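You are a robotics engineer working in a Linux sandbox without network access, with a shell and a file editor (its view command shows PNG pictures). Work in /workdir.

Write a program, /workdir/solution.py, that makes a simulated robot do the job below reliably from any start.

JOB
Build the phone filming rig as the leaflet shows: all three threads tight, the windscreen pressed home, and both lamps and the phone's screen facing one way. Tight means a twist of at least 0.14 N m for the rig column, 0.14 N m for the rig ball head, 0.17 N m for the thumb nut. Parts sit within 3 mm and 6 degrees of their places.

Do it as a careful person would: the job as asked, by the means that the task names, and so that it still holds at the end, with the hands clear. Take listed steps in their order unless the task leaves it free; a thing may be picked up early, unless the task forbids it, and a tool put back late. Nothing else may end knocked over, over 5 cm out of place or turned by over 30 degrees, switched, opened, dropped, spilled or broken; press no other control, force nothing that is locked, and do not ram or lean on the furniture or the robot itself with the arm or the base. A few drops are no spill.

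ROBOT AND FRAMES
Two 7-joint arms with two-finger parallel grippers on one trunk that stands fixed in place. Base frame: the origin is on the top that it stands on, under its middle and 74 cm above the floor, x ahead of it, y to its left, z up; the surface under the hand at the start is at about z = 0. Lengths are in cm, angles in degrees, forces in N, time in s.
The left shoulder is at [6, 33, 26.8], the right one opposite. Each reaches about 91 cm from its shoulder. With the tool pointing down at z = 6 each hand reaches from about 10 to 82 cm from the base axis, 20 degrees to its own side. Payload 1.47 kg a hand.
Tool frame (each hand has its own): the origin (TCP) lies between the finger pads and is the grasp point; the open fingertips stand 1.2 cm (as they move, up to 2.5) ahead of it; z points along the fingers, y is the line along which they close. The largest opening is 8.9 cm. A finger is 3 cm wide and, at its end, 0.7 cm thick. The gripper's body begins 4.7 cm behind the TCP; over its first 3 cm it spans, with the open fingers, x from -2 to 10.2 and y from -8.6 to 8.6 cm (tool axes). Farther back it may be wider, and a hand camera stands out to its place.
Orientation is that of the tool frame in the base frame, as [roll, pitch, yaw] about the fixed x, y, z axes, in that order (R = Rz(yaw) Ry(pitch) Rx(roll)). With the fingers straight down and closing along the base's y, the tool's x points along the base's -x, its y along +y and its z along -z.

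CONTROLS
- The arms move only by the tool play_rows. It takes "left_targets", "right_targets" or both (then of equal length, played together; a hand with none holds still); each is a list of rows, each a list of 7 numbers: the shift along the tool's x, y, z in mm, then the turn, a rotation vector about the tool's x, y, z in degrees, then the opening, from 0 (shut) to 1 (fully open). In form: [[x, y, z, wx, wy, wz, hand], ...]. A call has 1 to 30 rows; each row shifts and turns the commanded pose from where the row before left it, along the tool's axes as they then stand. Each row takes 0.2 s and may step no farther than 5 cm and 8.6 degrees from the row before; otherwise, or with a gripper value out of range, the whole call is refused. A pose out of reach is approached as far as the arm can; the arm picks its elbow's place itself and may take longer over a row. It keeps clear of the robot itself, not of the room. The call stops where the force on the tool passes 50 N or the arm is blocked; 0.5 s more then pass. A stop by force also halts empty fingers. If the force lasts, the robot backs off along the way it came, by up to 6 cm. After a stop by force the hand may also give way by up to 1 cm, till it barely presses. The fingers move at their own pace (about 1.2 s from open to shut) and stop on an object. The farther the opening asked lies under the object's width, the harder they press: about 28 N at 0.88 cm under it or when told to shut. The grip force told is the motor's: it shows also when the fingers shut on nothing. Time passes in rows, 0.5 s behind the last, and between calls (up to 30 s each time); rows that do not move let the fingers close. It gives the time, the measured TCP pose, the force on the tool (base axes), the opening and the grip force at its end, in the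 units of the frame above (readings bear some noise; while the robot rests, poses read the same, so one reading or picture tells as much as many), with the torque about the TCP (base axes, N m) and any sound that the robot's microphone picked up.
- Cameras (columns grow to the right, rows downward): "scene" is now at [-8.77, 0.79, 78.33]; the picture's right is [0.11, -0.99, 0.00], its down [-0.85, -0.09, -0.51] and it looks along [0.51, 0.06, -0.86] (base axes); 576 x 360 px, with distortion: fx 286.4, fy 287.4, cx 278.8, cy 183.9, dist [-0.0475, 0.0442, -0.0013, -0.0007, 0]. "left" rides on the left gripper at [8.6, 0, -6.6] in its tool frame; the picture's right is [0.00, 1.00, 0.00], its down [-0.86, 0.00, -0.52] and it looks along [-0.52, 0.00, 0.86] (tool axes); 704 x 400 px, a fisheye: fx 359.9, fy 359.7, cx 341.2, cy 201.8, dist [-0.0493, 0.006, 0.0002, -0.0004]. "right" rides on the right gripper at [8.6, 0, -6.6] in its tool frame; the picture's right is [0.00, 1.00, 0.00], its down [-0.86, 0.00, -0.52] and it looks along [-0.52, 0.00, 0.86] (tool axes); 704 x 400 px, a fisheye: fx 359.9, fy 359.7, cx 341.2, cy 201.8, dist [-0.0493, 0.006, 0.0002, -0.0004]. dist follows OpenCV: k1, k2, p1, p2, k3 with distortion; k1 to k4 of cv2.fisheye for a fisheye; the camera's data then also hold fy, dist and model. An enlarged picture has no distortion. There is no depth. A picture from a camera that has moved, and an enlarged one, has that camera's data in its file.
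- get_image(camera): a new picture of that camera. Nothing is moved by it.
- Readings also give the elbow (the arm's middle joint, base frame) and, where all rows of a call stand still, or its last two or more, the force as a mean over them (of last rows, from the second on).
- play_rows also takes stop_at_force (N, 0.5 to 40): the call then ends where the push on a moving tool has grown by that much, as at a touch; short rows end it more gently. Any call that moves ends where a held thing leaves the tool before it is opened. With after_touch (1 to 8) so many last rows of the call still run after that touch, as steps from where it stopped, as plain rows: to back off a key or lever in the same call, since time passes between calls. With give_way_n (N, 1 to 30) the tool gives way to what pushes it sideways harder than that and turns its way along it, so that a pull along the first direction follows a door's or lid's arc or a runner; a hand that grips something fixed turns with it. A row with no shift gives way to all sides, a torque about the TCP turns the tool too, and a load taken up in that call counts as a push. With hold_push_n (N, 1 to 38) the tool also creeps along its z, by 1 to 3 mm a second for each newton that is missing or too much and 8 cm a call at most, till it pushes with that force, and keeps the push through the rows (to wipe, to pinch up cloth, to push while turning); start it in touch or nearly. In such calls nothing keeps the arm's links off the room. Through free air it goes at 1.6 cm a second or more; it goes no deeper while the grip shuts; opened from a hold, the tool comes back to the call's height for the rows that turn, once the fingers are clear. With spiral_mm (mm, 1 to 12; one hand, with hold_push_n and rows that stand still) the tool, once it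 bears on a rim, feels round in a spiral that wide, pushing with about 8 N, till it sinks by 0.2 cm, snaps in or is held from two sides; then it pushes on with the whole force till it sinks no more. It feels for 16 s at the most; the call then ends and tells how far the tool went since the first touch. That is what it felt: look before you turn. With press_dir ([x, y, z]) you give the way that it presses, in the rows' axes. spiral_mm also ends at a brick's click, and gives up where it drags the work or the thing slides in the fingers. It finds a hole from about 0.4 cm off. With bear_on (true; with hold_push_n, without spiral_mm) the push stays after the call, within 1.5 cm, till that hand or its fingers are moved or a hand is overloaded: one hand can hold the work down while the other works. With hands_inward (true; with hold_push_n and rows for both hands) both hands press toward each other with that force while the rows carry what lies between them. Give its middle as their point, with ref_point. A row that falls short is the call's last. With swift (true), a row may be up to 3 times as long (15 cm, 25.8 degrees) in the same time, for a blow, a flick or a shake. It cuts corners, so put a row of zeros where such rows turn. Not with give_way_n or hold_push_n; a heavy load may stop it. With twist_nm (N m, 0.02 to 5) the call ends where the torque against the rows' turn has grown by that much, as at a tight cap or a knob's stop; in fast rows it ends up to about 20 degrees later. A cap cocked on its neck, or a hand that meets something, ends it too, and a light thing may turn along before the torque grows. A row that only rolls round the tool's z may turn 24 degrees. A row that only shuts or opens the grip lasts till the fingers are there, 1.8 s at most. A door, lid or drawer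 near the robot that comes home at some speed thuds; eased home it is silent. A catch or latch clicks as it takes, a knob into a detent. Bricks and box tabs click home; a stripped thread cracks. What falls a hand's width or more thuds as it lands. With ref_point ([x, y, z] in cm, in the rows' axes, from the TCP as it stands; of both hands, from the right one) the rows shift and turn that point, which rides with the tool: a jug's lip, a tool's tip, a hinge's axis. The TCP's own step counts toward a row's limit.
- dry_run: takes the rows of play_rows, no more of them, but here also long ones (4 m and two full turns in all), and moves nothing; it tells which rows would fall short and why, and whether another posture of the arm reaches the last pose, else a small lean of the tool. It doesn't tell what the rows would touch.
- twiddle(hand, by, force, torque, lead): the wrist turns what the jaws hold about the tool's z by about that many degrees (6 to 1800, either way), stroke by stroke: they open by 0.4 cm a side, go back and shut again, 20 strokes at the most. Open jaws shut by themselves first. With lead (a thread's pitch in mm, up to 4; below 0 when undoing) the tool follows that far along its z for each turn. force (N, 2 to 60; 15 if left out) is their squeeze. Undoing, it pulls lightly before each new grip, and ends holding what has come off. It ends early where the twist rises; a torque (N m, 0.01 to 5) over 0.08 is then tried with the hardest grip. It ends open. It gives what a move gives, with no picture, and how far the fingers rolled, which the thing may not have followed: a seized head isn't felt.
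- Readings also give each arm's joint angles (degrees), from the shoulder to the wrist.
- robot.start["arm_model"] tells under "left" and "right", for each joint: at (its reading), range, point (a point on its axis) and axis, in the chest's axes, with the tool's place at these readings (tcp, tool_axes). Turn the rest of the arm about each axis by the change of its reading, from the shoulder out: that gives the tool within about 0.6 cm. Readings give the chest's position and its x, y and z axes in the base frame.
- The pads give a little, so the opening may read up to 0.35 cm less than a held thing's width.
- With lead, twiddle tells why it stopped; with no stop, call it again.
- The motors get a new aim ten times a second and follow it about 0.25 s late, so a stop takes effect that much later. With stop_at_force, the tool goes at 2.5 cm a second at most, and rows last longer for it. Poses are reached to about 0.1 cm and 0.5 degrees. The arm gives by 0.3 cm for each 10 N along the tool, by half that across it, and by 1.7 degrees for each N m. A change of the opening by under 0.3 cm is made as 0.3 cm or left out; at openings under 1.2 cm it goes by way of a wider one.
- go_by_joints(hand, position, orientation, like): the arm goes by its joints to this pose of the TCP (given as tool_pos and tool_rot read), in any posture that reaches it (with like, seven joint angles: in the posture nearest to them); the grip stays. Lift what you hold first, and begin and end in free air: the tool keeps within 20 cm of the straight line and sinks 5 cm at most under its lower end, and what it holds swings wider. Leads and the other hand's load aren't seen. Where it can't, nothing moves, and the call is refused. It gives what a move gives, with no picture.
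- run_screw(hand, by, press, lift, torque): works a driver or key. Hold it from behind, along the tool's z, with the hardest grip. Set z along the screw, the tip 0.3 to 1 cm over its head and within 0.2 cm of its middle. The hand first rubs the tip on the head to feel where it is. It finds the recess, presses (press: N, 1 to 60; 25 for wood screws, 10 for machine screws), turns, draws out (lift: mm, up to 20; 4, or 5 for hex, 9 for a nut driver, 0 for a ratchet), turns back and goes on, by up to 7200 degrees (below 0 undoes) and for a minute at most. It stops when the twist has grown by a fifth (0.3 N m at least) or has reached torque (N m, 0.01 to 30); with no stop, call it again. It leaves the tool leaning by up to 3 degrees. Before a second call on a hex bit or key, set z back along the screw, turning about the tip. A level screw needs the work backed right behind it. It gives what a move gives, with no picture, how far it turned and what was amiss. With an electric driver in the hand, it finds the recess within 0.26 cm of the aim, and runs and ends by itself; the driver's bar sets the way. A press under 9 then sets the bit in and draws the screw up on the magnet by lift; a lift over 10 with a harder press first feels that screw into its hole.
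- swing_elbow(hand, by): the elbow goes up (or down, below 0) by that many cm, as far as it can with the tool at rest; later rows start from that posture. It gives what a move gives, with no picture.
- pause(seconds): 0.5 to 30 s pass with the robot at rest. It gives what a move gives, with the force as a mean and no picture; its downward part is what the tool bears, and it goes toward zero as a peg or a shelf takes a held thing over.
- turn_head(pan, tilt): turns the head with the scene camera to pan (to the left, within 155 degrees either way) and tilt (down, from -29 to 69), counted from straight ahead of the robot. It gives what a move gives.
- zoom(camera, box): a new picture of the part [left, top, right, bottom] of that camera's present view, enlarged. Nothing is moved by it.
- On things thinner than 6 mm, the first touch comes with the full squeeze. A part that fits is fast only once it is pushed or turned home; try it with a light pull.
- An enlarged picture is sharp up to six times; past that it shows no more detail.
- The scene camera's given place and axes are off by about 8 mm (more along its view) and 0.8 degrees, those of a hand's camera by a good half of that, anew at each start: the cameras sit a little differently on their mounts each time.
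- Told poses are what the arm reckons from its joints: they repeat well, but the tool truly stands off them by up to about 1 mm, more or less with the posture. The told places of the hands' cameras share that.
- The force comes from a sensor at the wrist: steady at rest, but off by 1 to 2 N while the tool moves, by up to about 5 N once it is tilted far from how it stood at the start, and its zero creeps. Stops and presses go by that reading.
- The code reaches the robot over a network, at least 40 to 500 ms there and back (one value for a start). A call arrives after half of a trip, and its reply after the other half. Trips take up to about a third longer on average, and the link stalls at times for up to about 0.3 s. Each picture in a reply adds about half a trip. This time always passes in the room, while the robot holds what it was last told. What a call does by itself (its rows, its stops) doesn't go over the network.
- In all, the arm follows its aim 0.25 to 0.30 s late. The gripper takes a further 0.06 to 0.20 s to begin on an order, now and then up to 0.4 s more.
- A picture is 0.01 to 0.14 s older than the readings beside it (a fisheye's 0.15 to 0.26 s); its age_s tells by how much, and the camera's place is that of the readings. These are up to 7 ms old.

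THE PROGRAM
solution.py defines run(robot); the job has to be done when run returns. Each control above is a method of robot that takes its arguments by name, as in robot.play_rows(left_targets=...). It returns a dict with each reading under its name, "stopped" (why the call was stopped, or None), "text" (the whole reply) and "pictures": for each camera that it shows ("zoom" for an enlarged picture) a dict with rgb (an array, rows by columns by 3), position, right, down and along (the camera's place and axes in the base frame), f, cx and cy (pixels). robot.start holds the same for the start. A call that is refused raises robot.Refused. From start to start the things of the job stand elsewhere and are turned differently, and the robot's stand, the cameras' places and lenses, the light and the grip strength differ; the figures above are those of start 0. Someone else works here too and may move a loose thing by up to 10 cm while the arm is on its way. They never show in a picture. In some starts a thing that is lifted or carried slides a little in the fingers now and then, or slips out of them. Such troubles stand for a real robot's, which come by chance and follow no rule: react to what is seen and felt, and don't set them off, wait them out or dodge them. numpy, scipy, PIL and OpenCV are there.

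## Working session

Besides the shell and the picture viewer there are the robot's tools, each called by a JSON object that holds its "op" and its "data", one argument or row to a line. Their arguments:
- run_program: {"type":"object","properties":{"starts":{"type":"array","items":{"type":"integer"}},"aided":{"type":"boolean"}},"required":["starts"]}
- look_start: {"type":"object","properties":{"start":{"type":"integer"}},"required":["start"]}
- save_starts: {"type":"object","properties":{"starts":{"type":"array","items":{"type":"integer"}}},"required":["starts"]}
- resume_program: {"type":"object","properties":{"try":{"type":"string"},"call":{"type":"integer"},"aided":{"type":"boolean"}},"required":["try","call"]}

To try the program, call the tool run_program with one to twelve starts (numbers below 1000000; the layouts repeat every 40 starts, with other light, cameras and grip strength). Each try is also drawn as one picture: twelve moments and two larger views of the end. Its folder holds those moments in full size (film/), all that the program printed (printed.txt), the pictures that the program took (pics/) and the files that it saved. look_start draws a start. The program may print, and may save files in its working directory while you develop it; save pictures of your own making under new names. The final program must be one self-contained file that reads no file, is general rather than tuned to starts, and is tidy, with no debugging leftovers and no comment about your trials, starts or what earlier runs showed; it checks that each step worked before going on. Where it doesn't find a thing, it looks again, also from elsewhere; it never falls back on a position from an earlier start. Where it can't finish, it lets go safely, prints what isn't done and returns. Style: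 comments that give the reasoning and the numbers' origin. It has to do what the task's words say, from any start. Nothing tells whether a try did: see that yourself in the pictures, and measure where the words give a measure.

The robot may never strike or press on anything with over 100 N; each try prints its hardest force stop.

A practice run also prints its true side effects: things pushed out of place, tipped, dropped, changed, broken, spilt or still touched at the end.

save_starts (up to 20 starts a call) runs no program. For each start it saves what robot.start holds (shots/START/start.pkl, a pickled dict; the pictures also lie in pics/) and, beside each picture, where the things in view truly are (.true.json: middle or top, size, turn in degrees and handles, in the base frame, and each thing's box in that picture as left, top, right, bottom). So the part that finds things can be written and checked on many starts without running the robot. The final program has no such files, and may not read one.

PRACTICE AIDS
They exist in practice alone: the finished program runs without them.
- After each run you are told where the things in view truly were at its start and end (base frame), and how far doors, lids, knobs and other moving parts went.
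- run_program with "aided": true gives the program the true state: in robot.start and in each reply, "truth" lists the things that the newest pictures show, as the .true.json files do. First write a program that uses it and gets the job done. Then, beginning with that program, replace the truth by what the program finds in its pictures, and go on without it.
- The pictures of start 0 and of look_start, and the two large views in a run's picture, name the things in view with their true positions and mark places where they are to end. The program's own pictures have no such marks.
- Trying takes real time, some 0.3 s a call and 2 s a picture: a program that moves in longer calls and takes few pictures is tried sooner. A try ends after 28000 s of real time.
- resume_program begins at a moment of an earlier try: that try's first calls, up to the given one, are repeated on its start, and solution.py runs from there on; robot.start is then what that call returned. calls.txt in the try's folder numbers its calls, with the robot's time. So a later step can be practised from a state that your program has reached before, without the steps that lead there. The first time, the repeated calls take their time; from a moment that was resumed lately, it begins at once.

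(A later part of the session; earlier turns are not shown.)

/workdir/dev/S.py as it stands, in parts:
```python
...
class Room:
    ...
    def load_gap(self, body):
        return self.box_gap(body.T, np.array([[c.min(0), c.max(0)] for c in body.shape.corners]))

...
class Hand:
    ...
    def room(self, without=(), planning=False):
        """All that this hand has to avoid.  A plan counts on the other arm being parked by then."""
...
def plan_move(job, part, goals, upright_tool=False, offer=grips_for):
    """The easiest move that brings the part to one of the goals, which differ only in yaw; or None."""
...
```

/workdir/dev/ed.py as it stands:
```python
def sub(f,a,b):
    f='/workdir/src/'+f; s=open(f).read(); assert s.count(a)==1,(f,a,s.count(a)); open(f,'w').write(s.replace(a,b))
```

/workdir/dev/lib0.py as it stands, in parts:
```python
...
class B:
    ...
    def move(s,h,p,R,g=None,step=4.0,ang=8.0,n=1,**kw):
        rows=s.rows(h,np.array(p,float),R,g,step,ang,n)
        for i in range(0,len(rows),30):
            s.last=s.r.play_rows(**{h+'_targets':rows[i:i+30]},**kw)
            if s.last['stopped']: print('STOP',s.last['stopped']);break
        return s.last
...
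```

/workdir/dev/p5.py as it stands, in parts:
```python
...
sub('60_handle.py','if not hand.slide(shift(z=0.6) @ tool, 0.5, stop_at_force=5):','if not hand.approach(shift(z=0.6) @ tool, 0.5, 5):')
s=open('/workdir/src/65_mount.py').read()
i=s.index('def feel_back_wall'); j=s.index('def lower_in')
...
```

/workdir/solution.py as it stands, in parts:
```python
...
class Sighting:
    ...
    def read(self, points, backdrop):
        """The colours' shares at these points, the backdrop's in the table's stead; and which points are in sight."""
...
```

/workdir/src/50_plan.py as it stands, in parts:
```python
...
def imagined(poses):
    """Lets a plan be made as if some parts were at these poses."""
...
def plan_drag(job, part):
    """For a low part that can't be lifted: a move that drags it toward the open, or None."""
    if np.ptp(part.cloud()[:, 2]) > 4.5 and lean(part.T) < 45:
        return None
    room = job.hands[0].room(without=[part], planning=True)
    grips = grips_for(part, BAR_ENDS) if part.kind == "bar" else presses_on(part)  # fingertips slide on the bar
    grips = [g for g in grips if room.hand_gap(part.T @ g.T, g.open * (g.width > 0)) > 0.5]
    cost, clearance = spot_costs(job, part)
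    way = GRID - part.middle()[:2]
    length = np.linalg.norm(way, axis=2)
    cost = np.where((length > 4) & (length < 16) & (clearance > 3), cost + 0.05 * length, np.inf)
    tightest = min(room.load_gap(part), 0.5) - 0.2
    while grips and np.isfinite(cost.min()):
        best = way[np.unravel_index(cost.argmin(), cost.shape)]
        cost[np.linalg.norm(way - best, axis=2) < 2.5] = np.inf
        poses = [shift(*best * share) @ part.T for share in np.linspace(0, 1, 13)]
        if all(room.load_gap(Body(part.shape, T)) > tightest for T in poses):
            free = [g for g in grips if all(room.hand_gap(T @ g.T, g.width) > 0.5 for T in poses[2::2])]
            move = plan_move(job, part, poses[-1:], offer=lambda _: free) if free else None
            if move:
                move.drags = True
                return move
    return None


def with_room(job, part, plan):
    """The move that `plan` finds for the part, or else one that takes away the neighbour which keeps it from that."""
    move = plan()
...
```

```bash
cd /workdir/dev; python - <<'EOF'
from ed import sub
sub('50_plan.py','''    """For a low part that can't be lifted: a move that drags it toward the open, or None."""''','''    """For a low part that can't be lifted: a move that drags it to where it can be, or else toward there; or None."""''')
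sub('50_plan.py','''    tightest = min(room.load_gap(part), 0.5) - 0.2
    while grips and np.isfinite(cost.min()):
''','''    tightest, moves = min(room.load_gap(part), 0.5) - 0.2, []
    while grips and np.isfinite(cost.min()) and len(moves) < 12:
''')
sub('50_plan.py','''                move.drags = True
                return move
    return None
''','''                move.drags = True
                moves.append(move)
                with imagined({part: move.goal}):
                    if plan_move(job, part, [move.goal]):
                        return move
    return moves[0] if moves else None
''')
EOF
cat /tmp/a1.txt /tmp/a2.txt /tmp/b1.txt /tmp/b2.txt | grep -c FAIL; cat /tmp/a1.txt /tmp/a2.txt /tmp/b1.txt /tmp/b2.txt | grep -c OK;  cat /tmp/a1.txt /tmp/a2.txt /tmp/b1.txt /tmp/b2.txt | grep FAIL | cut -c1-150
echo "39 microphone 1 3 on FAIL" > /tmp/d0.txt; (timeout 560 python t73.py /tmp/d0.txt 2>&1 | tail -3 | cut -c1-300) & (timeout 560 python t73.py 6039 2>&1 | tail -3 | cut -c1-300); wait
```

```text
33
166
39 bar 3 7 on up [-0.1  0.  -1. ] d6.0 FAIL 72s  {no hand can bring the bar to its place}
15 bar 0 1 on up [0. 0. 1.] d3.7 FAIL 35s  {no hand can bring the bar to its place}
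15 bar 3 7 on up [ 0.1  0.  -1. ] d3.2 FAIL 66s  {no hand can bring the bar to its place}
39 column 2 4 beside up [-0.  0. -1.] d9.4 FAIL 42s  {no hand can bring the column to its place}
39 nut 0 1 on up [0.7 0.  0.7] d6.8 FAIL 29s  {no hand can bring the nut to its place}
39 nut 2 4 beside up [-0.  0. -1.] d9.4 FAIL 52s  >nut:L3.6 {drag 45.00} >nut:R0.6 {drag 30.00} >nut:L0.0 {drag 0.00} >nut:L11.8 {no hand can bring th
39 nut 2 5 on up [-0.   0.1 -1. ] d6.3 FAIL 475s  >nut:L0.9 {drag 30.00} >nut:L0.0 {drag 0.00} >nut:L0.0 {drag 0.00} >nut:R13.1 {no free way for the a
39 microphone 1 3 on up [-0.  -1.  -0.1] d6.2 FAIL 25s  {no hand can bring the microphone to its place}
39 microphone 2 4 beside up [-0.  0. -1.] d9.4 FAIL 6s  {no hand can bring the microphone to its place}
39 windscreen 2 4 beside up [-0.  0. -1.] d9.4 FAIL 8s  {no hand can bring the windscreen to its place}
1 column 2 4 beside up [-0.  0. -1.] d8.9 FAIL 40s  {no hand can bring the column to its place}
1 nut 0 1 on up [0. 0. 1.] d3.4 FAIL 169s  {no hand can bring the nut to its place}
1 nut 1 2 beside up [ 0.1 -1.   0. ] d9.2 FAIL 17s  {no hand can bring the nut to its place}
1 nut 1 3 on up [-0.1 -1.   0.2] d3.4 FAIL 41s  {no hand can bring the nut to its place}
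1 microphone 0 1 on up [0. 0. 1.] d3.4 FAIL 24s  {no hand can bring the microphone to its place}
1 microphone 1 3 on up [ 0.  -1.  -0.1] d3.4 FAIL 15s  {no hand can bring the microphone to its place}
1 microphone 2 4 beside up [-0.  0. -1.] d8.9 FAIL 3s  {no hand can bring the microphone to its place}
1 microphone 2 5 on up [ 0.7 -0.2 -0.7] d6.8 FAIL 1s  {no hand can bring the microphone to its place}
39 lamp 1 1 3 on up [-0.1 -1.  -0. ] d6.2 FAIL 25s  {no hand can bring the lamp 1 to its place}
39 cradle 0 1 on up [0.3 0.3 0.9] d7.8 FAIL 52s  {no hand can bring the cradle to its place}
39 cradle 1 3 on up [-0.  -1.  -0.1] d6.2 FAIL 50s  {no hand can bring the cradle to its place}
1 lamp 1 0 1 on up [0. 0. 1.] d9.1 FAIL 41s  {no hand can bring the lamp 1 to its place}
1 lamp 1 2 5 on up [ 0.3  0.9 -0.1] d6.8 FAIL 18s  {no hand can bring the lamp 1 to its place}
1 cradle 0 1 on up [0. 0. 1.] d9.1 FAIL 49s  {no hand can bring the cradle to its place}
1 cradle 2 4 beside up [ 0.   1.  -0.1] d11.9 FAIL 17s  {no hand can bring the cradle to its place}
1 cradle 2 5 on up [ 0.3  0.9 -0.2] d6.8 FAIL 23s  {no hand can bring the cradle to its place}
1 phone 1 2 beside up [0. 1. 0.] d15.1 FAIL 4s  {no hand can bring the phone to its place}
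1 white filter 0 1 on up [-0.2 -1.  -0.1] d9.5 FAIL 17s  >whif:R1.8 {drag 30.00} >whif:R0.7 {drag 30.00} >whif:R0.7 {drag 30.00} >whif:R0.7 {drag 30.0
1 white filter 2 4 beside up [ 0. -1.  0.] d11.9 FAIL 9s  {no hand can bring the white filter to its place}
8 white filter 2 5 on up [ 0.2 -1.  -0.2] d10.1 FAIL 6s  {no hand can bring the white filter to its place}
15 lamp 1 0 1 on up [ 0.6 -0.3  0.8] d6.3 FAIL 22s  {no hand can bring the lamp 1 to its place}
15 cradle 0 1 on up [0. 0. 1.] d6.3 FAIL 25s  {no hand can bring the cradle to its place}
15 cradle 1 3 on up [-0.4 -0.9 -0. ] d6.8 FAIL 30s  {no hand can bring the cradle to its place}
39 microphone 1 3 on up [-0.  -1.  -0.1] d6.2 OK 45s  >mic:L10.6 {left [34.23 30.46 7.19] [ 7. -27. -9. 176. 120. 21. 33.]} {left [32.67 33.79 7.19] [ 3. -35. -19. 176. 97. 20. 43.]} {left [34.11 36.84 14.09] [-21. -64. -12. 176. 53. 36. 81.]} {drag 57.75} >mic:R4.2 >mic:R3.0 mic:L0.1
0.02701800784030728
True 47.149139642715454  >mic:L5.2 >bar:L4.1 {draw 38.00} >bar:L13.8 bar:R4.3
```

```bash
cd /workdir/dev; python - <<'EOF'
from ed import sub
sub('50_plan.py','''                move.drags = True
                moves.append(move)
                with imagined({part: move.goal}):
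                    if plan_move(job, part, [move.goal]):
                        return move
    return moves[0] if moves else None
''','''                with imagined({part: move.goal}):
                    move.cost += 0 if plan_move(job, part, [move.goal]) else 5  # it would take one more drag
                move.drags = True
                moves.append(move)
    return min(moves, key=lambda m: m.cost, default=None)
''')
sub('50_plan.py','''    while grips and np.isfinite(cost.min()) and len(moves) < 12:
''','''    while grips and np.isfinite(cost.min()) and len(moves) < 12 and all(m.cost > 5 for m in moves):
''')
EOF
(timeout 570 python t73.py /tmp/d0.txt 2>&1 | tail -3 | cut -c1-300;  timeout 300 python t73.py 6039 2>&1 | tail -3 | cut -c1-300) & (timeout 570 python fake.py 3 17 22 39 2>&1 | tail -5 | cut -c1-300); wait
```

```text
39 microphone 1 3 on up [-0.  -1.  -0.1] d6.2 OK 51s  >mic:L2.2 {drag 45.00} >mic:L4.0 mic:L0.1
0.02701800784030728
True 47.4145188331604  >mic:L5.2 >bar:L4.1 {draw 38.00} >bar:L13.8 bar:R4.3
3 OK 49s yaw-89  >col:R2.3 col:R0.1 >balh:L1.8 balh:L0.1 >nut:L0.8 >cra:R0.5 >mic:R0.8 >win:L2.9 >win:R2.7 bar:R3.0 nut:L0.7 lam1:L0.4 cra:R0.4 mic:R0.1 lam2:L2.4 win:L0.3 whif:R2.3 pho:R0.2 oraf:R1.9
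17 OK 79s yaw-92  >col:R3.1 >col:R2.4 col:R0.1 >balh:L1.9 balh:R0.1 >lam1:R0.9 >cra:L1.2 >win:R9.2 >win:L2.8 bar:R1.3 nut:L0.7 lam1:L0.3 cra:R0.3 mic:R0.1 lam2:R1.0 win:L0.3 whif:R2.1 pho:R0.3 oraf:R1.9
22 OK 59s yaw-87  >col:L3.7 >col:R2.8 col:L0.1 >balh:R7.7 >balh:R2.5 balh:R0.4 >nut:L2.0 >win:L3.4 bar:L1.3 nut:R0.9 lam1:R0.2 cra:R1.6 mic:R0.2 lam2:R0.6 win:L1.1 whif:L2.0 pho:R0.2 oraf:R1.9
39 OK 45s yaw-93  >col:L2.0 col:R0.0 >balh:L2.9 balh:L0.1 >win:L3.9 >win:L3.5 bar:L2.5 nut:R0.8 lam1:L2.6 cra:L0.2 mic:R0.2 lam2:R0.7 win:L0.4 whif:L2.0 pho:L0.2 oraf:R1.8
```

```bash
cd /workdir; python dev/final.py; python -m pyflakes solution.py 2>&1 | head; grep -n "note(\|checkpoint\|trial\|start [0-9]\|run [0-9]\|open(" solution.py | head; awk 'length>120' solution.py | head; wc -l solution.py; diff dev/final_v5.py solution.py | head -260; cp solution.py dev/final_v6.py; rm -rf dev/src_v6; cp -r src dev/src_v6; md5sum solution.py
```

```text
2622 lines; longest 121 ; over 120: 2
unused def run
python3.13: No module named pyflakes
    """Sets the held part on its stud where it sinks deepest.  If it were turned on the rim, it would tip in the jaws."""
    hand.go(shift(z=MOUTH + 1.5) @ goal @ inv(hand.hold), 0.5)  # clear of the stud, also if it hangs lower than it seems
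2622 solution.py
1354a1355,1357
> # The bar can also be drawn along the table by one end, between two pegs.  Lifted there, it would tip in the jaws.
> BAR_ENDS = [*[((x, 0, z), "y", 2.8, z - 0.3, 0) for x in (-10.5, 10.5) for z in (0.8, 1.3)],
>             *[((x, y, 0.6), "z", 1.2, 0.5, 1) for x in (-10.5, 10.5) for y in (-0.9, 0.9)]]
1396c1399
< def grips_for(part):
---
> def grips_for(part, handles=None):
1401c1404
<     for (point, axis, width, depth, cost), spin in itertools.product(HANDLES[part.kind], spins):
---
>     for (point, axis, width, depth, cost), spin in itertools.product(handles or HANDLES[part.kind], spins):
1442a1446
>         self.drags = False  # whether the part stays on the table
1851,1852c1855,1856
<     """For a low part that no grip gets at: a move that drags it toward the open with the fingertips on it, or None."""
<     if np.ptp(part.cloud()[:, 2]) > 4.5:
---
>     """For a low part that can't be lifted: a move that drags it to where it can be, or else toward there; or None."""
>     if np.ptp(part.cloud()[:, 2]) > 4.5 and lean(part.T) < 45:
1853a1858,1860
>     room = job.hands[0].room(without=[part], planning=True)
>     grips = grips_for(part, BAR_ENDS) if part.kind == "bar" else presses_on(part)  # fingertips slide on the bar
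>     grips = [g for g in grips if room.hand_gap(part.T @ g.T, g.open * (g.width > 0)) > 0.5]
1858,1862c1865,1866
<     room = job.hands[0].room(without=[part], planning=True)
<     tightest = min(room.load_gap(part), 0.5) - 0.2
<     for _ in range(16):
<         if not np.isfinite(cost.min()):
<             break
---
>     tightest, moves = min(room.load_gap(part), 0.5) - 0.2, []
>     while grips and np.isfinite(cost.min()) and len(moves) < 12 and all(m.cost > 5 for m in moves):
1864,1865c1868,1869
<         cost[np.linalg.norm(way - best, axis=2) < 4] = np.inf
<         poses = [shift(*best * share) @ part.T for share in np.linspace(0, 1, 12)]
---
>         cost[np.linalg.norm(way - best, axis=2) < 2.5] = np.inf
>         poses = [shift(*best * share) @ part.T for share in np.linspace(0, 1, 13)]
1867,1868c1871,1872
<             presses = [g for g in presses_on(part) if all(room.hand_gap(T @ g.T, 0) > 0.5 for T in poses[::2])]
<             move = plan_move(job, part, poses[-1:], offer=lambda _: presses)
---
>             free = [g for g in grips if all(room.hand_gap(T @ g.T, g.width) > 0.5 for T in poses[2::2])]
>             move = plan_move(job, part, poses[-1:], offer=lambda _: free) if free else None
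1870,1871c1874,1890
<                 return move
<     return None
---
>                 with imagined({part: move.goal}):
>                     move.cost += 0 if plan_move(job, part, [move.goal]) else 5  # it would take one more drag
>                 move.drags = True
>                 moves.append(move)
>     return min(moves, key=lambda m: m.cost, default=None)
> 
> 
> def with_room(job, part, plan):
>     """The move that `plan` finds for the part, or else one that takes away the neighbour which keeps it from that."""
>     move = plan()
>     loose = [p for p in job.parts.values() if not (p.fitted or p.lost or p is part or p.name in RACK)]
>     for other in sorted(loose, key=lambda p: np.linalg.norm(p.middle() - part.middle()))[:3]:
>         if not move:
>             with imagined({other: shift(z=-100)}):
>                 helps = plan()
>             move = helps and plan_standing(job, other, plan)
>     return move
1883,1885d1901
<     if part.name in RACK:
<         leaning = functools.partial(plan_step, job, step, upright_tool=False)
<         return None if lean(part.T) < 20 or leaning() else plan_laying(job, part, leaning) or plan_drag(job, part)
1891,1898c1907,1914
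<     move = plan_part()
<     loose = [p for p in job.parts.values() if not (p.fitted or p.lost or p is part or p.name in RACK)]
<     for other in sorted(loose, key=lambda p: np.linalg.norm(p.middle() - part.middle()))[:3]:
<         if not move:
<             with imagined({other: shift(z=-100)}):
<                 helps = plan_part()
<             move = helps and plan_standing(job, other, plan_part)
<     return move or plan_drag(job, part)
---
>     if part.name in RACK:
>         leaning = functools.partial(plan_step, job, step, upright_tool=False)
>         if lean(part.T) < 20 or leaning():
>             return None
>         move = plan_laying(job, part, leaning)
>     else:
>         move = with_room(job, part, plan_part)
>     return move or with_room(job, part, lambda: plan_drag(job, part))
1990,1991c2006
< def take(job, move):
<     """Grips a part and lifts it."""
---
> def grasp(job, move):
1999a2015,2020
> 
> 
> def take(job, move):
>     """Grips a part and lifts it."""
>     part, hand = move.part, move.hand
>     grasp(job, move)
2149a2171,2184
> def draw_along(job, move):
>     """Grips a part and draws it over the table.  The force stays under what would shift the stand."""
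>     part, hand = move.part, move.hand
>     grasp(job, move)
>     before = hand.T
>     hand.go(shift(z=0.2) @ before, 0.2)
>     hand.slide(shift(*(move.goal - move.start)[:2, 3]) @ hand.T, 0.4, stop_at_force=6)
>     part.T = shift(*(hand.T - before)[:2, 3]) @ part.T
>     open_hand(hand)
>     draw_back(hand, part)
>     part.mistaken.append(part.T)
>     look_again(job, part.middle())
> 
> 
2180a2216
> MOUTH = 0.75  # the threads take hold 5.5 to 7 mm over their seats; on its stud's rim a part stands 2 mm higher
2308c2344,2366
< def start_thread(job, hand, goal, entry):
---
> def find_mouth(hand, goal, free):
>     """Sets the held part on its stud where it sinks deepest.  If it were turned on the rim, it would tip in the jaws."""
>     heights = []
> 
>     def touch(peck):
>         tool = goal @ peck @ inv(hand.hold)
>         if (hand.slide(shift(z=max(heights, default=MOUTH) + 0.35) @ tool, 0.2, stop_at_force=3)
>                 and hand.slide(tool, 0.04, stop_at_force=3)):
>             raise Trouble(f"the {hand.held.name} doesn't meet its stud", goal[:3, 3])
>         return height_over(hand, goal)
> 
>     # After a miss the height as such isn't trusted, but only how it differs from spot to spot.
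>     low_enough = 0 if hand.held.failed else MOUTH
>     for peck in PECKS:
>         heights.append(touch(peck))
>         if heights[-1] < max(low_enough, max(heights) - 0.12) or holds_fast(hand, free):
>             return
>         if heights[-1] > min(heights) + 0.12:
>             break
>     touch(PECKS[np.argmin(heights)])
> 
> 
> def start_thread(hand, goal):
2310,2316c2368,2377
<     for peck in PECKS[:5]:
<         wind_back(hand, -170)
<         spin = turn("z", heading((inv(goal) @ hand.T @ hand.hold)[:3, 0]))
<         tool = goal @ peck @ spin @ inv(hand.hold)
<         hand.go(shift(z=entry + 0.4) @ tool, 0.5)
<         free = hand.rest()
<         if hand.slide(shift(z=entry - 0.7) @ tool, 0.04, stop_at_force=3):
---
>     wind_back(hand, -170)
>     goal = goal @ turn("z", heading((inv(goal) @ hand.T @ hand.hold)[:3, 0]))
>     hand.go(shift(z=MOUTH + 1.5) @ goal @ inv(hand.hold), 0.5)  # clear of the stud, also if it hangs lower than it seems
>     free = hand.rest()
>     find_mouth(hand, goal, free)
>     for _ in range(4):
>         turn_held(hand, 80, hold_push_n=4)
>     for _ in range(4):  # till the tool bears nothing, so that the part's axis is the thread's
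>         push = hand.rest() - free
>         if np.linalg.norm(push) < 1:
2318,2329c2379,2381
<         for _ in range(4):
<             turn_held(hand, 80, hold_push_n=4)
<         for _ in range(4):  # till the tool bears nothing, so that the part's axis is the thread's
<             push = hand.rest() - free
<             if np.linalg.norm(push) < 1:
<                 break
<             hand.go(shift(*push * GIVE) @ hand.T)
<         if holds_fast(hand, free):
<             return
<         hand.go(shift(z=0.5) @ hand.T, 0.5)
<         check_hold(job, hand)
<     raise Trouble(f"the {hand.held.name}'s thread doesn't catch", goal[:3, 3])
---
>         hand.go(shift(*push * GIVE) @ hand.T)
>     if not holds_fast(hand, free):  # it may have tipped by now, so it is put back and gripped anew
>         raise Trouble(f"the {hand.held.name}'s thread doesn't catch", goal[:3, 3])
2344a2397,2398
>     if not hand.grip.holds(hand.width):
>         return 0
2383c2437
<     start_thread(job, hand, goal, step.entry)
---
>     start_thread(hand, goal)
2448c2502
<         if job.move.grip.width:
---
>         if not job.move.drags:
2450a2505,2506
>         elif job.move.grip.width:
>             draw_along(job, job.move)
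d6401cb0e7442fc82ce4c291c55ebfb3  solution.py
```

```bash
cd /workdir/dev; python - <<'EOF'
from ed import sub
sub('65_mount.py','''    """Sets the held part on its stud where it sinks deepest.  If it were turned on the rim, it would tip in the jaws."""''','''    """Sets the held part on its stud where it sinks deepest.  Turned on the rim, it would tip in the jaws."""''')
sub('65_mount.py','''0.5)  # clear of the stud, also if it hangs lower than it seems''','''0.5)  # clear of the stud, even if it hangs low''')
EOF
cd ..; python dev/final.py; cp solution.py dev/final_v6.py; rm -rf dev/src_v6; cp -r src dev/src_v6; md5sum solution.py; python -c "import ast;ast.parse(open('solution.py').read())"; python -c "import solution"
```

```text
2622 lines; longest 120 ; over 120: 0
unused def run
21bf9e64cb3dcfb70bce050f947850e8  solution.py
```

{"op": "run_program", "data": {
  "starts": [7003,7010,7018,7024,7029,7036]
}}

```text
start 7003: the program ran to its end; ended at 1612 s after 895 calls; force stops 0; side effects: none; picture: runs/056_start7003/film.png
truly, at the start (base frame, cm): cross bar middle [15.9, 15.3, 1.2], turned 96.0 degrees; video lamp middle [30.0, -21.5, 3.4], turned 175.0 degrees; white lamp filter middle [37.0, -39.0, 4.8], turned -90.0 degrees; video lamp middle [24.0, -6.1, 3.4], turned -62.0 degrees; orange lamp filter middle [41.0, -39.0, 4.8], turned -90.0 degrees; phone cradle middle [44.8, -23.5, 3.5], turned 58.0 degrees; teal phone middle [45.5, -39.0, 8.0], turned -90.0 degrees; rig microphone middle [22.4, -47.2, 3.8], turned -31.0 degrees; rig column middle [31.5, 25.5, 1.2], turned 56.0 degrees; rig ball head middle [47.4, 14.6, 1.9], turned -34.0 degrees; thumb nut middle [38.5, 8.6, 1.1], turned -7.0 degrees; foam windscreen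 middle [37.0, -29.3, 1.7], turned 64.0 degrees; weighted rig base middle [37.5, -4.5, 1.4], turned -90.0 degrees; leaflet middle [64.3, -4.4, 13.3], turned -90.0 degrees
truly, at the end (base frame, cm): cross bar middle [37.5, -4.5, 15.3], turned 83.0 degrees; video lamp middle [35.5, -18.8, 18.7], turned -97.0 degrees; white lamp filter middle [38.1, 10.0, 20.5], turned -97.0 degrees; video lamp middle [39.2, 9.9, 18.6], turned -97.0 degrees; orange lamp filter middle [34.5, -18.7, 20.5], turned -97.0 degrees; phone cradle middle [38.3, 1.9, 18.8], turned -97.0 degrees; teal phone middle [38.3, 1.8, 24.9], turned -97.0 degrees; rig microphone middle [36.7, -10.8, 19.1], turned -7.0 degrees; rig column middle [37.4, -4.6, 5.4], turned -81.0 degrees; rig ball head middle [37.7, -4.2, 12.0], turned 48.0 degrees; thumb nut middle [37.4, -4.6, 16.4], turned -30.0 degrees; foam windscreen middle [36.7, -10.8, 22.2], turned -68.0 degrees
The column is tight at 0.24 N m.
The ball head is tight at 0.23 N m.
The nut is tight at 0.27 N m.
The rig is built.

start 7010: the program ran to its end; ended at 1853 s after 958 calls; force stops 0; side effects: none; picture: runs/056_start7010/film.png
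truly, at the start (base frame, cm): cross bar middle [7.6, 19.9, 1.2], turned 166.0 degrees; video lamp middle [18.8, 1.2, 3.4], turned 106.0 degrees; white lamp filter middle [32.0, -34.0, 4.8], turned -90.0 degrees; video lamp middle [28.8, -47.2, 3.4], turned -63.0 degrees; orange lamp filter middle [36.0, -34.0, 4.8], turned -90.0 degrees; phone cradle middle [43.7, -21.3, 3.5], turned -144.0 degrees; teal phone middle [40.5, -34.0, 8.0], turned -90.0 degrees; rig microphone middle [37.1, 17.3, 3.8], turned -30.0 degrees; rig column middle [47.2, -2.0, 1.2], turned -121.0 degrees; rig ball head middle [34.8, 35.0, 1.9], turned -113.0 degrees; thumb nut middle [26.9, 20.7, 1.1], turned -76.0 degrees; foam windscreen middle [40.7, -11.0, 1.7], turned -43.0 degrees; weighted rig base middle [32.5, 0.5, 1.4], turned -90.0 degrees; leaflet middle [63.9, -2.1, 13.3], turned -96.0 degrees
truly, at the end (base frame, cm): cross bar middle [32.6, 0.5, 15.3], turned 77.0 degrees; video lamp middle [35.8, 14.6, 18.6], turned -104.0 degrees; white lamp filter middle [34.8, 14.8, 20.5], turned -104.0 degrees; video lamp middle [29.1, -13.5, 18.7], turned -104.0 degrees; orange lamp filter middle [28.1, -13.3, 20.5], turned -103.0 degrees; phone cradle middle [34.0, 6.7, 18.8], turned -103.0 degrees; teal phone middle [34.0, 6.7, 24.9], turned -103.0 degrees; rig microphone middle [31.1, -5.7, 19.1], turned -103.0 degrees; rig column middle [32.5, 0.5, 5.4], turned -25.0 degrees; rig ball head middle [32.8, 0.2, 12.0], turned -50.0 degrees; thumb nut middle [32.5, 0.5, 16.4], turned 128.0 degrees; foam windscreen middle [31.1, -5.7, 22.2], turned -99.0 degrees
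The column is tight at 0.22 N m.
The ball head is tight at 0.22 N m.
The nut is tight at 0.26 N m.
Fitting the cradle: the cradle slipped.
The rig is built.

start 7018: the program ran to its end; ended at 1571 s after 816 calls; force stops 0; side effects: none; picture: runs/056_start7018/film.png
truly, at the start (base frame, cm): cross bar middle [28.3, 45.0, 1.2], turned 0.0 degrees; video lamp middle [46.0, -19.3, 3.4], turned 5.0 degrees; white lamp filter middle [37.0, -29.0, 4.8], turned -90.0 degrees; video lamp middle [35.1, -35.3, 3.4], turned 4.0 degrees; orange lamp filter middle [41.0, -29.0, 4.8], turned -90.0 degrees; phone cradle middle [15.6, -8.6, 3.5], turned -33.0 degrees; teal phone middle [45.5, -29.0, 8.0], turned -90.0 degrees; rig microphone middle [16.9, -38.6, 3.8], turned 69.0 degrees; rig column middle [34.6, 36.2, 1.2], turned 139.0 degrees; rig ball head middle [23.8, 6.4, 1.9], turned 135.0 degrees; thumb nut middle [47.3, 6.0, 1.1], turned 2.0 degrees; foam windscreen middle [31.3, -14.1, 1.7], turned -60.0 degrees; weighted rig base middle [37.5, 5.5, 1.4], turned -90.0 degrees; leaflet middle [64.1, 16.2, 13.3], turned -98.0 degrees
truly, at the end (base frame, cm): cross bar middle [37.5, 5.6, 15.3], turned -110.0 degrees; video lamp middle [42.3, 19.3, 18.6], turned -111.0 degrees; white lamp filter middle [41.3, 19.6, 20.5], turned -111.0 degrees; video lamp middle [32.3, -7.9, 18.7], turned -110.0 degrees; orange lamp filter middle [31.4, -7.5, 20.5], turned -110.0 degrees; phone cradle middle [39.7, 11.7, 18.8], turned -110.0 degrees; teal phone middle [39.7, 11.7, 24.9], turned -110.0 degrees; rig microphone middle [35.2, -0.4, 19.1], turned 70.0 degrees; rig column middle [37.5, 5.5, 5.4], turned -45.0 degrees; rig ball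 head middle [37.7, 5.9, 12.0], turned 55.0 degrees; thumb nut middle [37.5, 5.5, 16.4], turned -6.0 degrees; foam windscreen middle [35.2, -0.4, 22.2], turned 145.0 degrees
The column is tight at 0.21 N m.
The ball head is tight at 0.24 N m.
Fitting the bar: the windscreen isn't where it was.
The nut is tight at 0.25 N m.
The rig is built.

start 7024: the program ran to its end; ended at 1746 s after 928 calls; force stops 0; side effects: none; picture: runs/056_start7024/film.png
truly, at the start (base frame, cm): cross bar middle [16.7, 20.4, 1.2], turned 90.0 degrees; video lamp middle [45.1, -1.8, 3.4], turned -92.0 degrees; white lamp filter middle [37.0, -49.0, 4.8], turned -90.0 degrees; video lamp middle [22.4, -15.5, 3.4], turned 124.0 degrees; orange lamp filter middle [41.0, -49.0, 4.8], turned -90.0 degrees; phone cradle middle [19.4, -50.0, 3.5], turned -146.0 degrees; teal phone middle [45.5, -49.0, 8.0], turned -90.0 degrees; rig microphone middle [28.1, -47.5, 3.8], turned -67.0 degrees; rig column middle [28.0, 27.8, 1.2], turned 145.0 degrees; rig ball head middle [21.3, -4.2, 1.9], turned -19.0 degrees; thumb nut middle [32.7, 13.8, 1.1], turned 76.0 degrees; foam windscreen middle [44.5, -26.3, 1.7], turned 144.0 degrees; leaflet middle [60.5, -14.2, 13.3], turned -91.0 degrees; weighted rig base middle [37.5, -14.5, 1.4], turned -90.0 degrees
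truly, at the end (base frame, cm): cross bar middle [37.4, -14.6, 15.3], turned 80.0 degrees; video lamp middle [39.8, -0.2, 18.6], turned -100.0 degrees; white lamp filter middle [38.8, 0.0, 20.5], turned 80.0 degrees; video lamp middle [34.9, -28.8, 18.7], turned -100.0 degrees; orange lamp filter middle [33.8, -28.6, 20.5], turned -100.0 degrees; phone cradle middle [38.5, -8.3, 18.8], turned -100.0 degrees; teal phone middle [38.5, -8.3, 24.9], turned -101.0 degrees; rig microphone middle [36.4, -20.9, 19.1], turned -10.0 degrees; rig column middle [37.4, -14.5, 5.4], turned 53.0 degrees; rig ball head middle [37.5, -14.1, 12.0], turned 73.0 degrees; thumb nut middle [37.4, -14.5, 16.4], turned -17.0 degrees; foam windscreen middle [36.4, -20.9, 22.2], turned -69.0 degrees
Fitting the column: the column isn't where it was.
The column is tight at 0.35 N m.
The ball head is tight at 0.22 N m.
The nut is tight at 0.27 N m.
The rig is built.

start 7029: the program ran to its end; ended at 1517 s after 887 calls; force stops 0; side effects: none; picture: runs/056_start7029/film.png
truly, at the start (base frame, cm): cross bar middle [46.9, 38.5, 1.2], turned 87.0 degrees; video lamp middle [22.6, -28.7, 3.4], turned -164.0 degrees; white lamp filter middle [37.0, -29.0, 4.8], turned -90.0 degrees; video lamp middle [60.0, -34.7, 3.4], turned -125.0 degrees; orange lamp filter middle [41.0, -29.0, 4.8], turned -90.0 degrees; phone cradle middle [52.2, -6.7, 3.5], turned 108.0 degrees; teal phone middle [45.5, -29.0, 8.0], turned -90.0 degrees; rig microphone middle [23.3, -17.1, 3.8], turned -11.0 degrees; rig column middle [17.1, 20.3, 1.2], turned 112.0 degrees; rig ball head middle [19.5, 8.2, 1.9], turned -87.0 degrees; thumb nut middle [31.8, 38.0, 1.1], turned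 152.0 degrees; foam windscreen middle [37.6, -6.2, 1.7], turned 113.0 degrees; weighted rig base middle [37.5, 5.5, 1.4], turned -90.0 degrees; leaflet middle [67.5, -6.8, 13.3], turned -92.0 degrees
truly, at the end (base frame, cm): cross bar middle [37.5, 5.5, 15.3], turned 81.0 degrees; video lamp middle [39.7, 19.8, 18.6], turned -99.0 degrees; white lamp filter middle [38.7, 20.0, 20.5], turned -99.0 degrees; video lamp middle [35.1, -8.8, 18.7], turned -99.0 degrees; orange lamp filter middle [34.2, -8.6, 20.5], turned -99.0 degrees; phone cradle middle [38.5, 11.9, 18.8], turned -99.0 degrees; teal phone middle [38.5, 11.9, 24.9], turned -99.0 degrees; rig microphone middle [36.6, -0.8, 19.1], turned -9.0 degrees; rig column middle [37.5, 5.5, 5.4], turned 74.0 degrees; rig ball head middle [37.5, 6.0, 12.0], turned 82.0 degrees; thumb nut middle [37.5, 5.5, 16.4], turned 85.0 degrees; foam windscreen middle [36.6, -0.8, 22.2], turned 145.0 degrees
The column is tight at 0.21 N m.
The ball head is tight at 0.25 N m.
Fitting the bar: something is in the way on the table.
The nut is tight at 0.27 N m.
The rig is built.

start 7036: the program ran to its end; ended at 1501 s after 824 calls; force stops 0; side effects: none; picture: runs/056_start7036/film.png
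truly, at the start (base frame, cm): cross bar middle [28.3, 25.2, 1.2], turned -165.0 degrees; video lamp middle [27.7, -43.7, 3.4], turned -161.0 degrees; white lamp filter middle [37.0, -44.0, 4.8], turned -90.0 degrees; video lamp middle [22.7, -10.7, 3.4], turned 76.0 degrees; orange lamp filter middle [41.0, -44.0, 4.8], turned -90.0 degrees; phone cradle middle [51.7, -25.6, 3.5], turned -79.0 degrees; teal phone middle [45.5, -44.0, 8.0], turned -90.0 degrees; rig microphone middle [34.0, -26.0, 3.8], turned 71.0 degrees; rig column middle [31.3, 5.0, 1.2], turned 156.0 degrees; rig ball head middle [14.0, 4.4, 1.9], turned -33.0 degrees; thumb nut middle [24.8, 12.1, 1.1], turned -42.0 degrees; foam windscreen middle [55.0, -46.7, 1.7], turned 79.0 degrees; weighted rig base middle [37.5, -9.5, 1.4], turned -90.0 degrees; leaflet middle [67.9, -7.5, 13.3], turned -84.0 degrees
truly, at the end (base frame, cm): cross bar middle [37.5, -9.5, 15.3], turned 89.0 degrees; video lamp middle [37.1, -23.9, 18.7], turned -90.0 degrees; white lamp filter middle [36.6, 5.1, 20.5], turned -91.0 degrees; video lamp middle [37.6, 5.0, 18.6], turned -91.0 degrees; orange lamp filter middle [36.0, -23.9, 20.5], turned -90.0 degrees; phone cradle middle [37.6, -3.0, 18.8], turned -91.0 degrees; teal phone middle [37.6, -3.1, 24.9], turned -91.0 degrees; rig microphone middle [37.4, -15.8, 19.1], turned -1.0 degrees; rig column middle [37.5, -9.5, 5.4], turned -30.0 degrees; rig ball head middle [37.8, -9.7, 12.0], turned -30.0 degrees; thumb nut middle [37.5, -9.4, 16.4], turned -121.0 degrees; foam windscreen middle [37.4, -15.8, 22.2], turned 10.0 degrees
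The column is tight at 0.28 N m.
The ball head is tight at 0.22 N m.
The nut is tight at 0.23 N m.
Fitting the windscreen: the windscreen isn't where it was.
The rig is built.
```

```bash
cd /workdir; ls runs/056_start7029/film | tr '\n' ' '; python - <<'EOF'
import cv2,numpy as np,glob
ims=[cv2.imread(f)[600:1000,:640] for f in sorted(glob.glob('runs/056_start*/film.png'))]
cv2.imwrite('dev/v.png',np.vstack([np.hstack(ims[:3]),np.hstack(ims[3:])]))
EOF
```

```text
00_0s.png 01_39s.png 02_77s.png 03_115s.png 04_178s.png 05_249s.png 06_428s.png 07_665s.png 08_965s.png 09_1128s.png 10_1321s.png 11_1517s.png 
```

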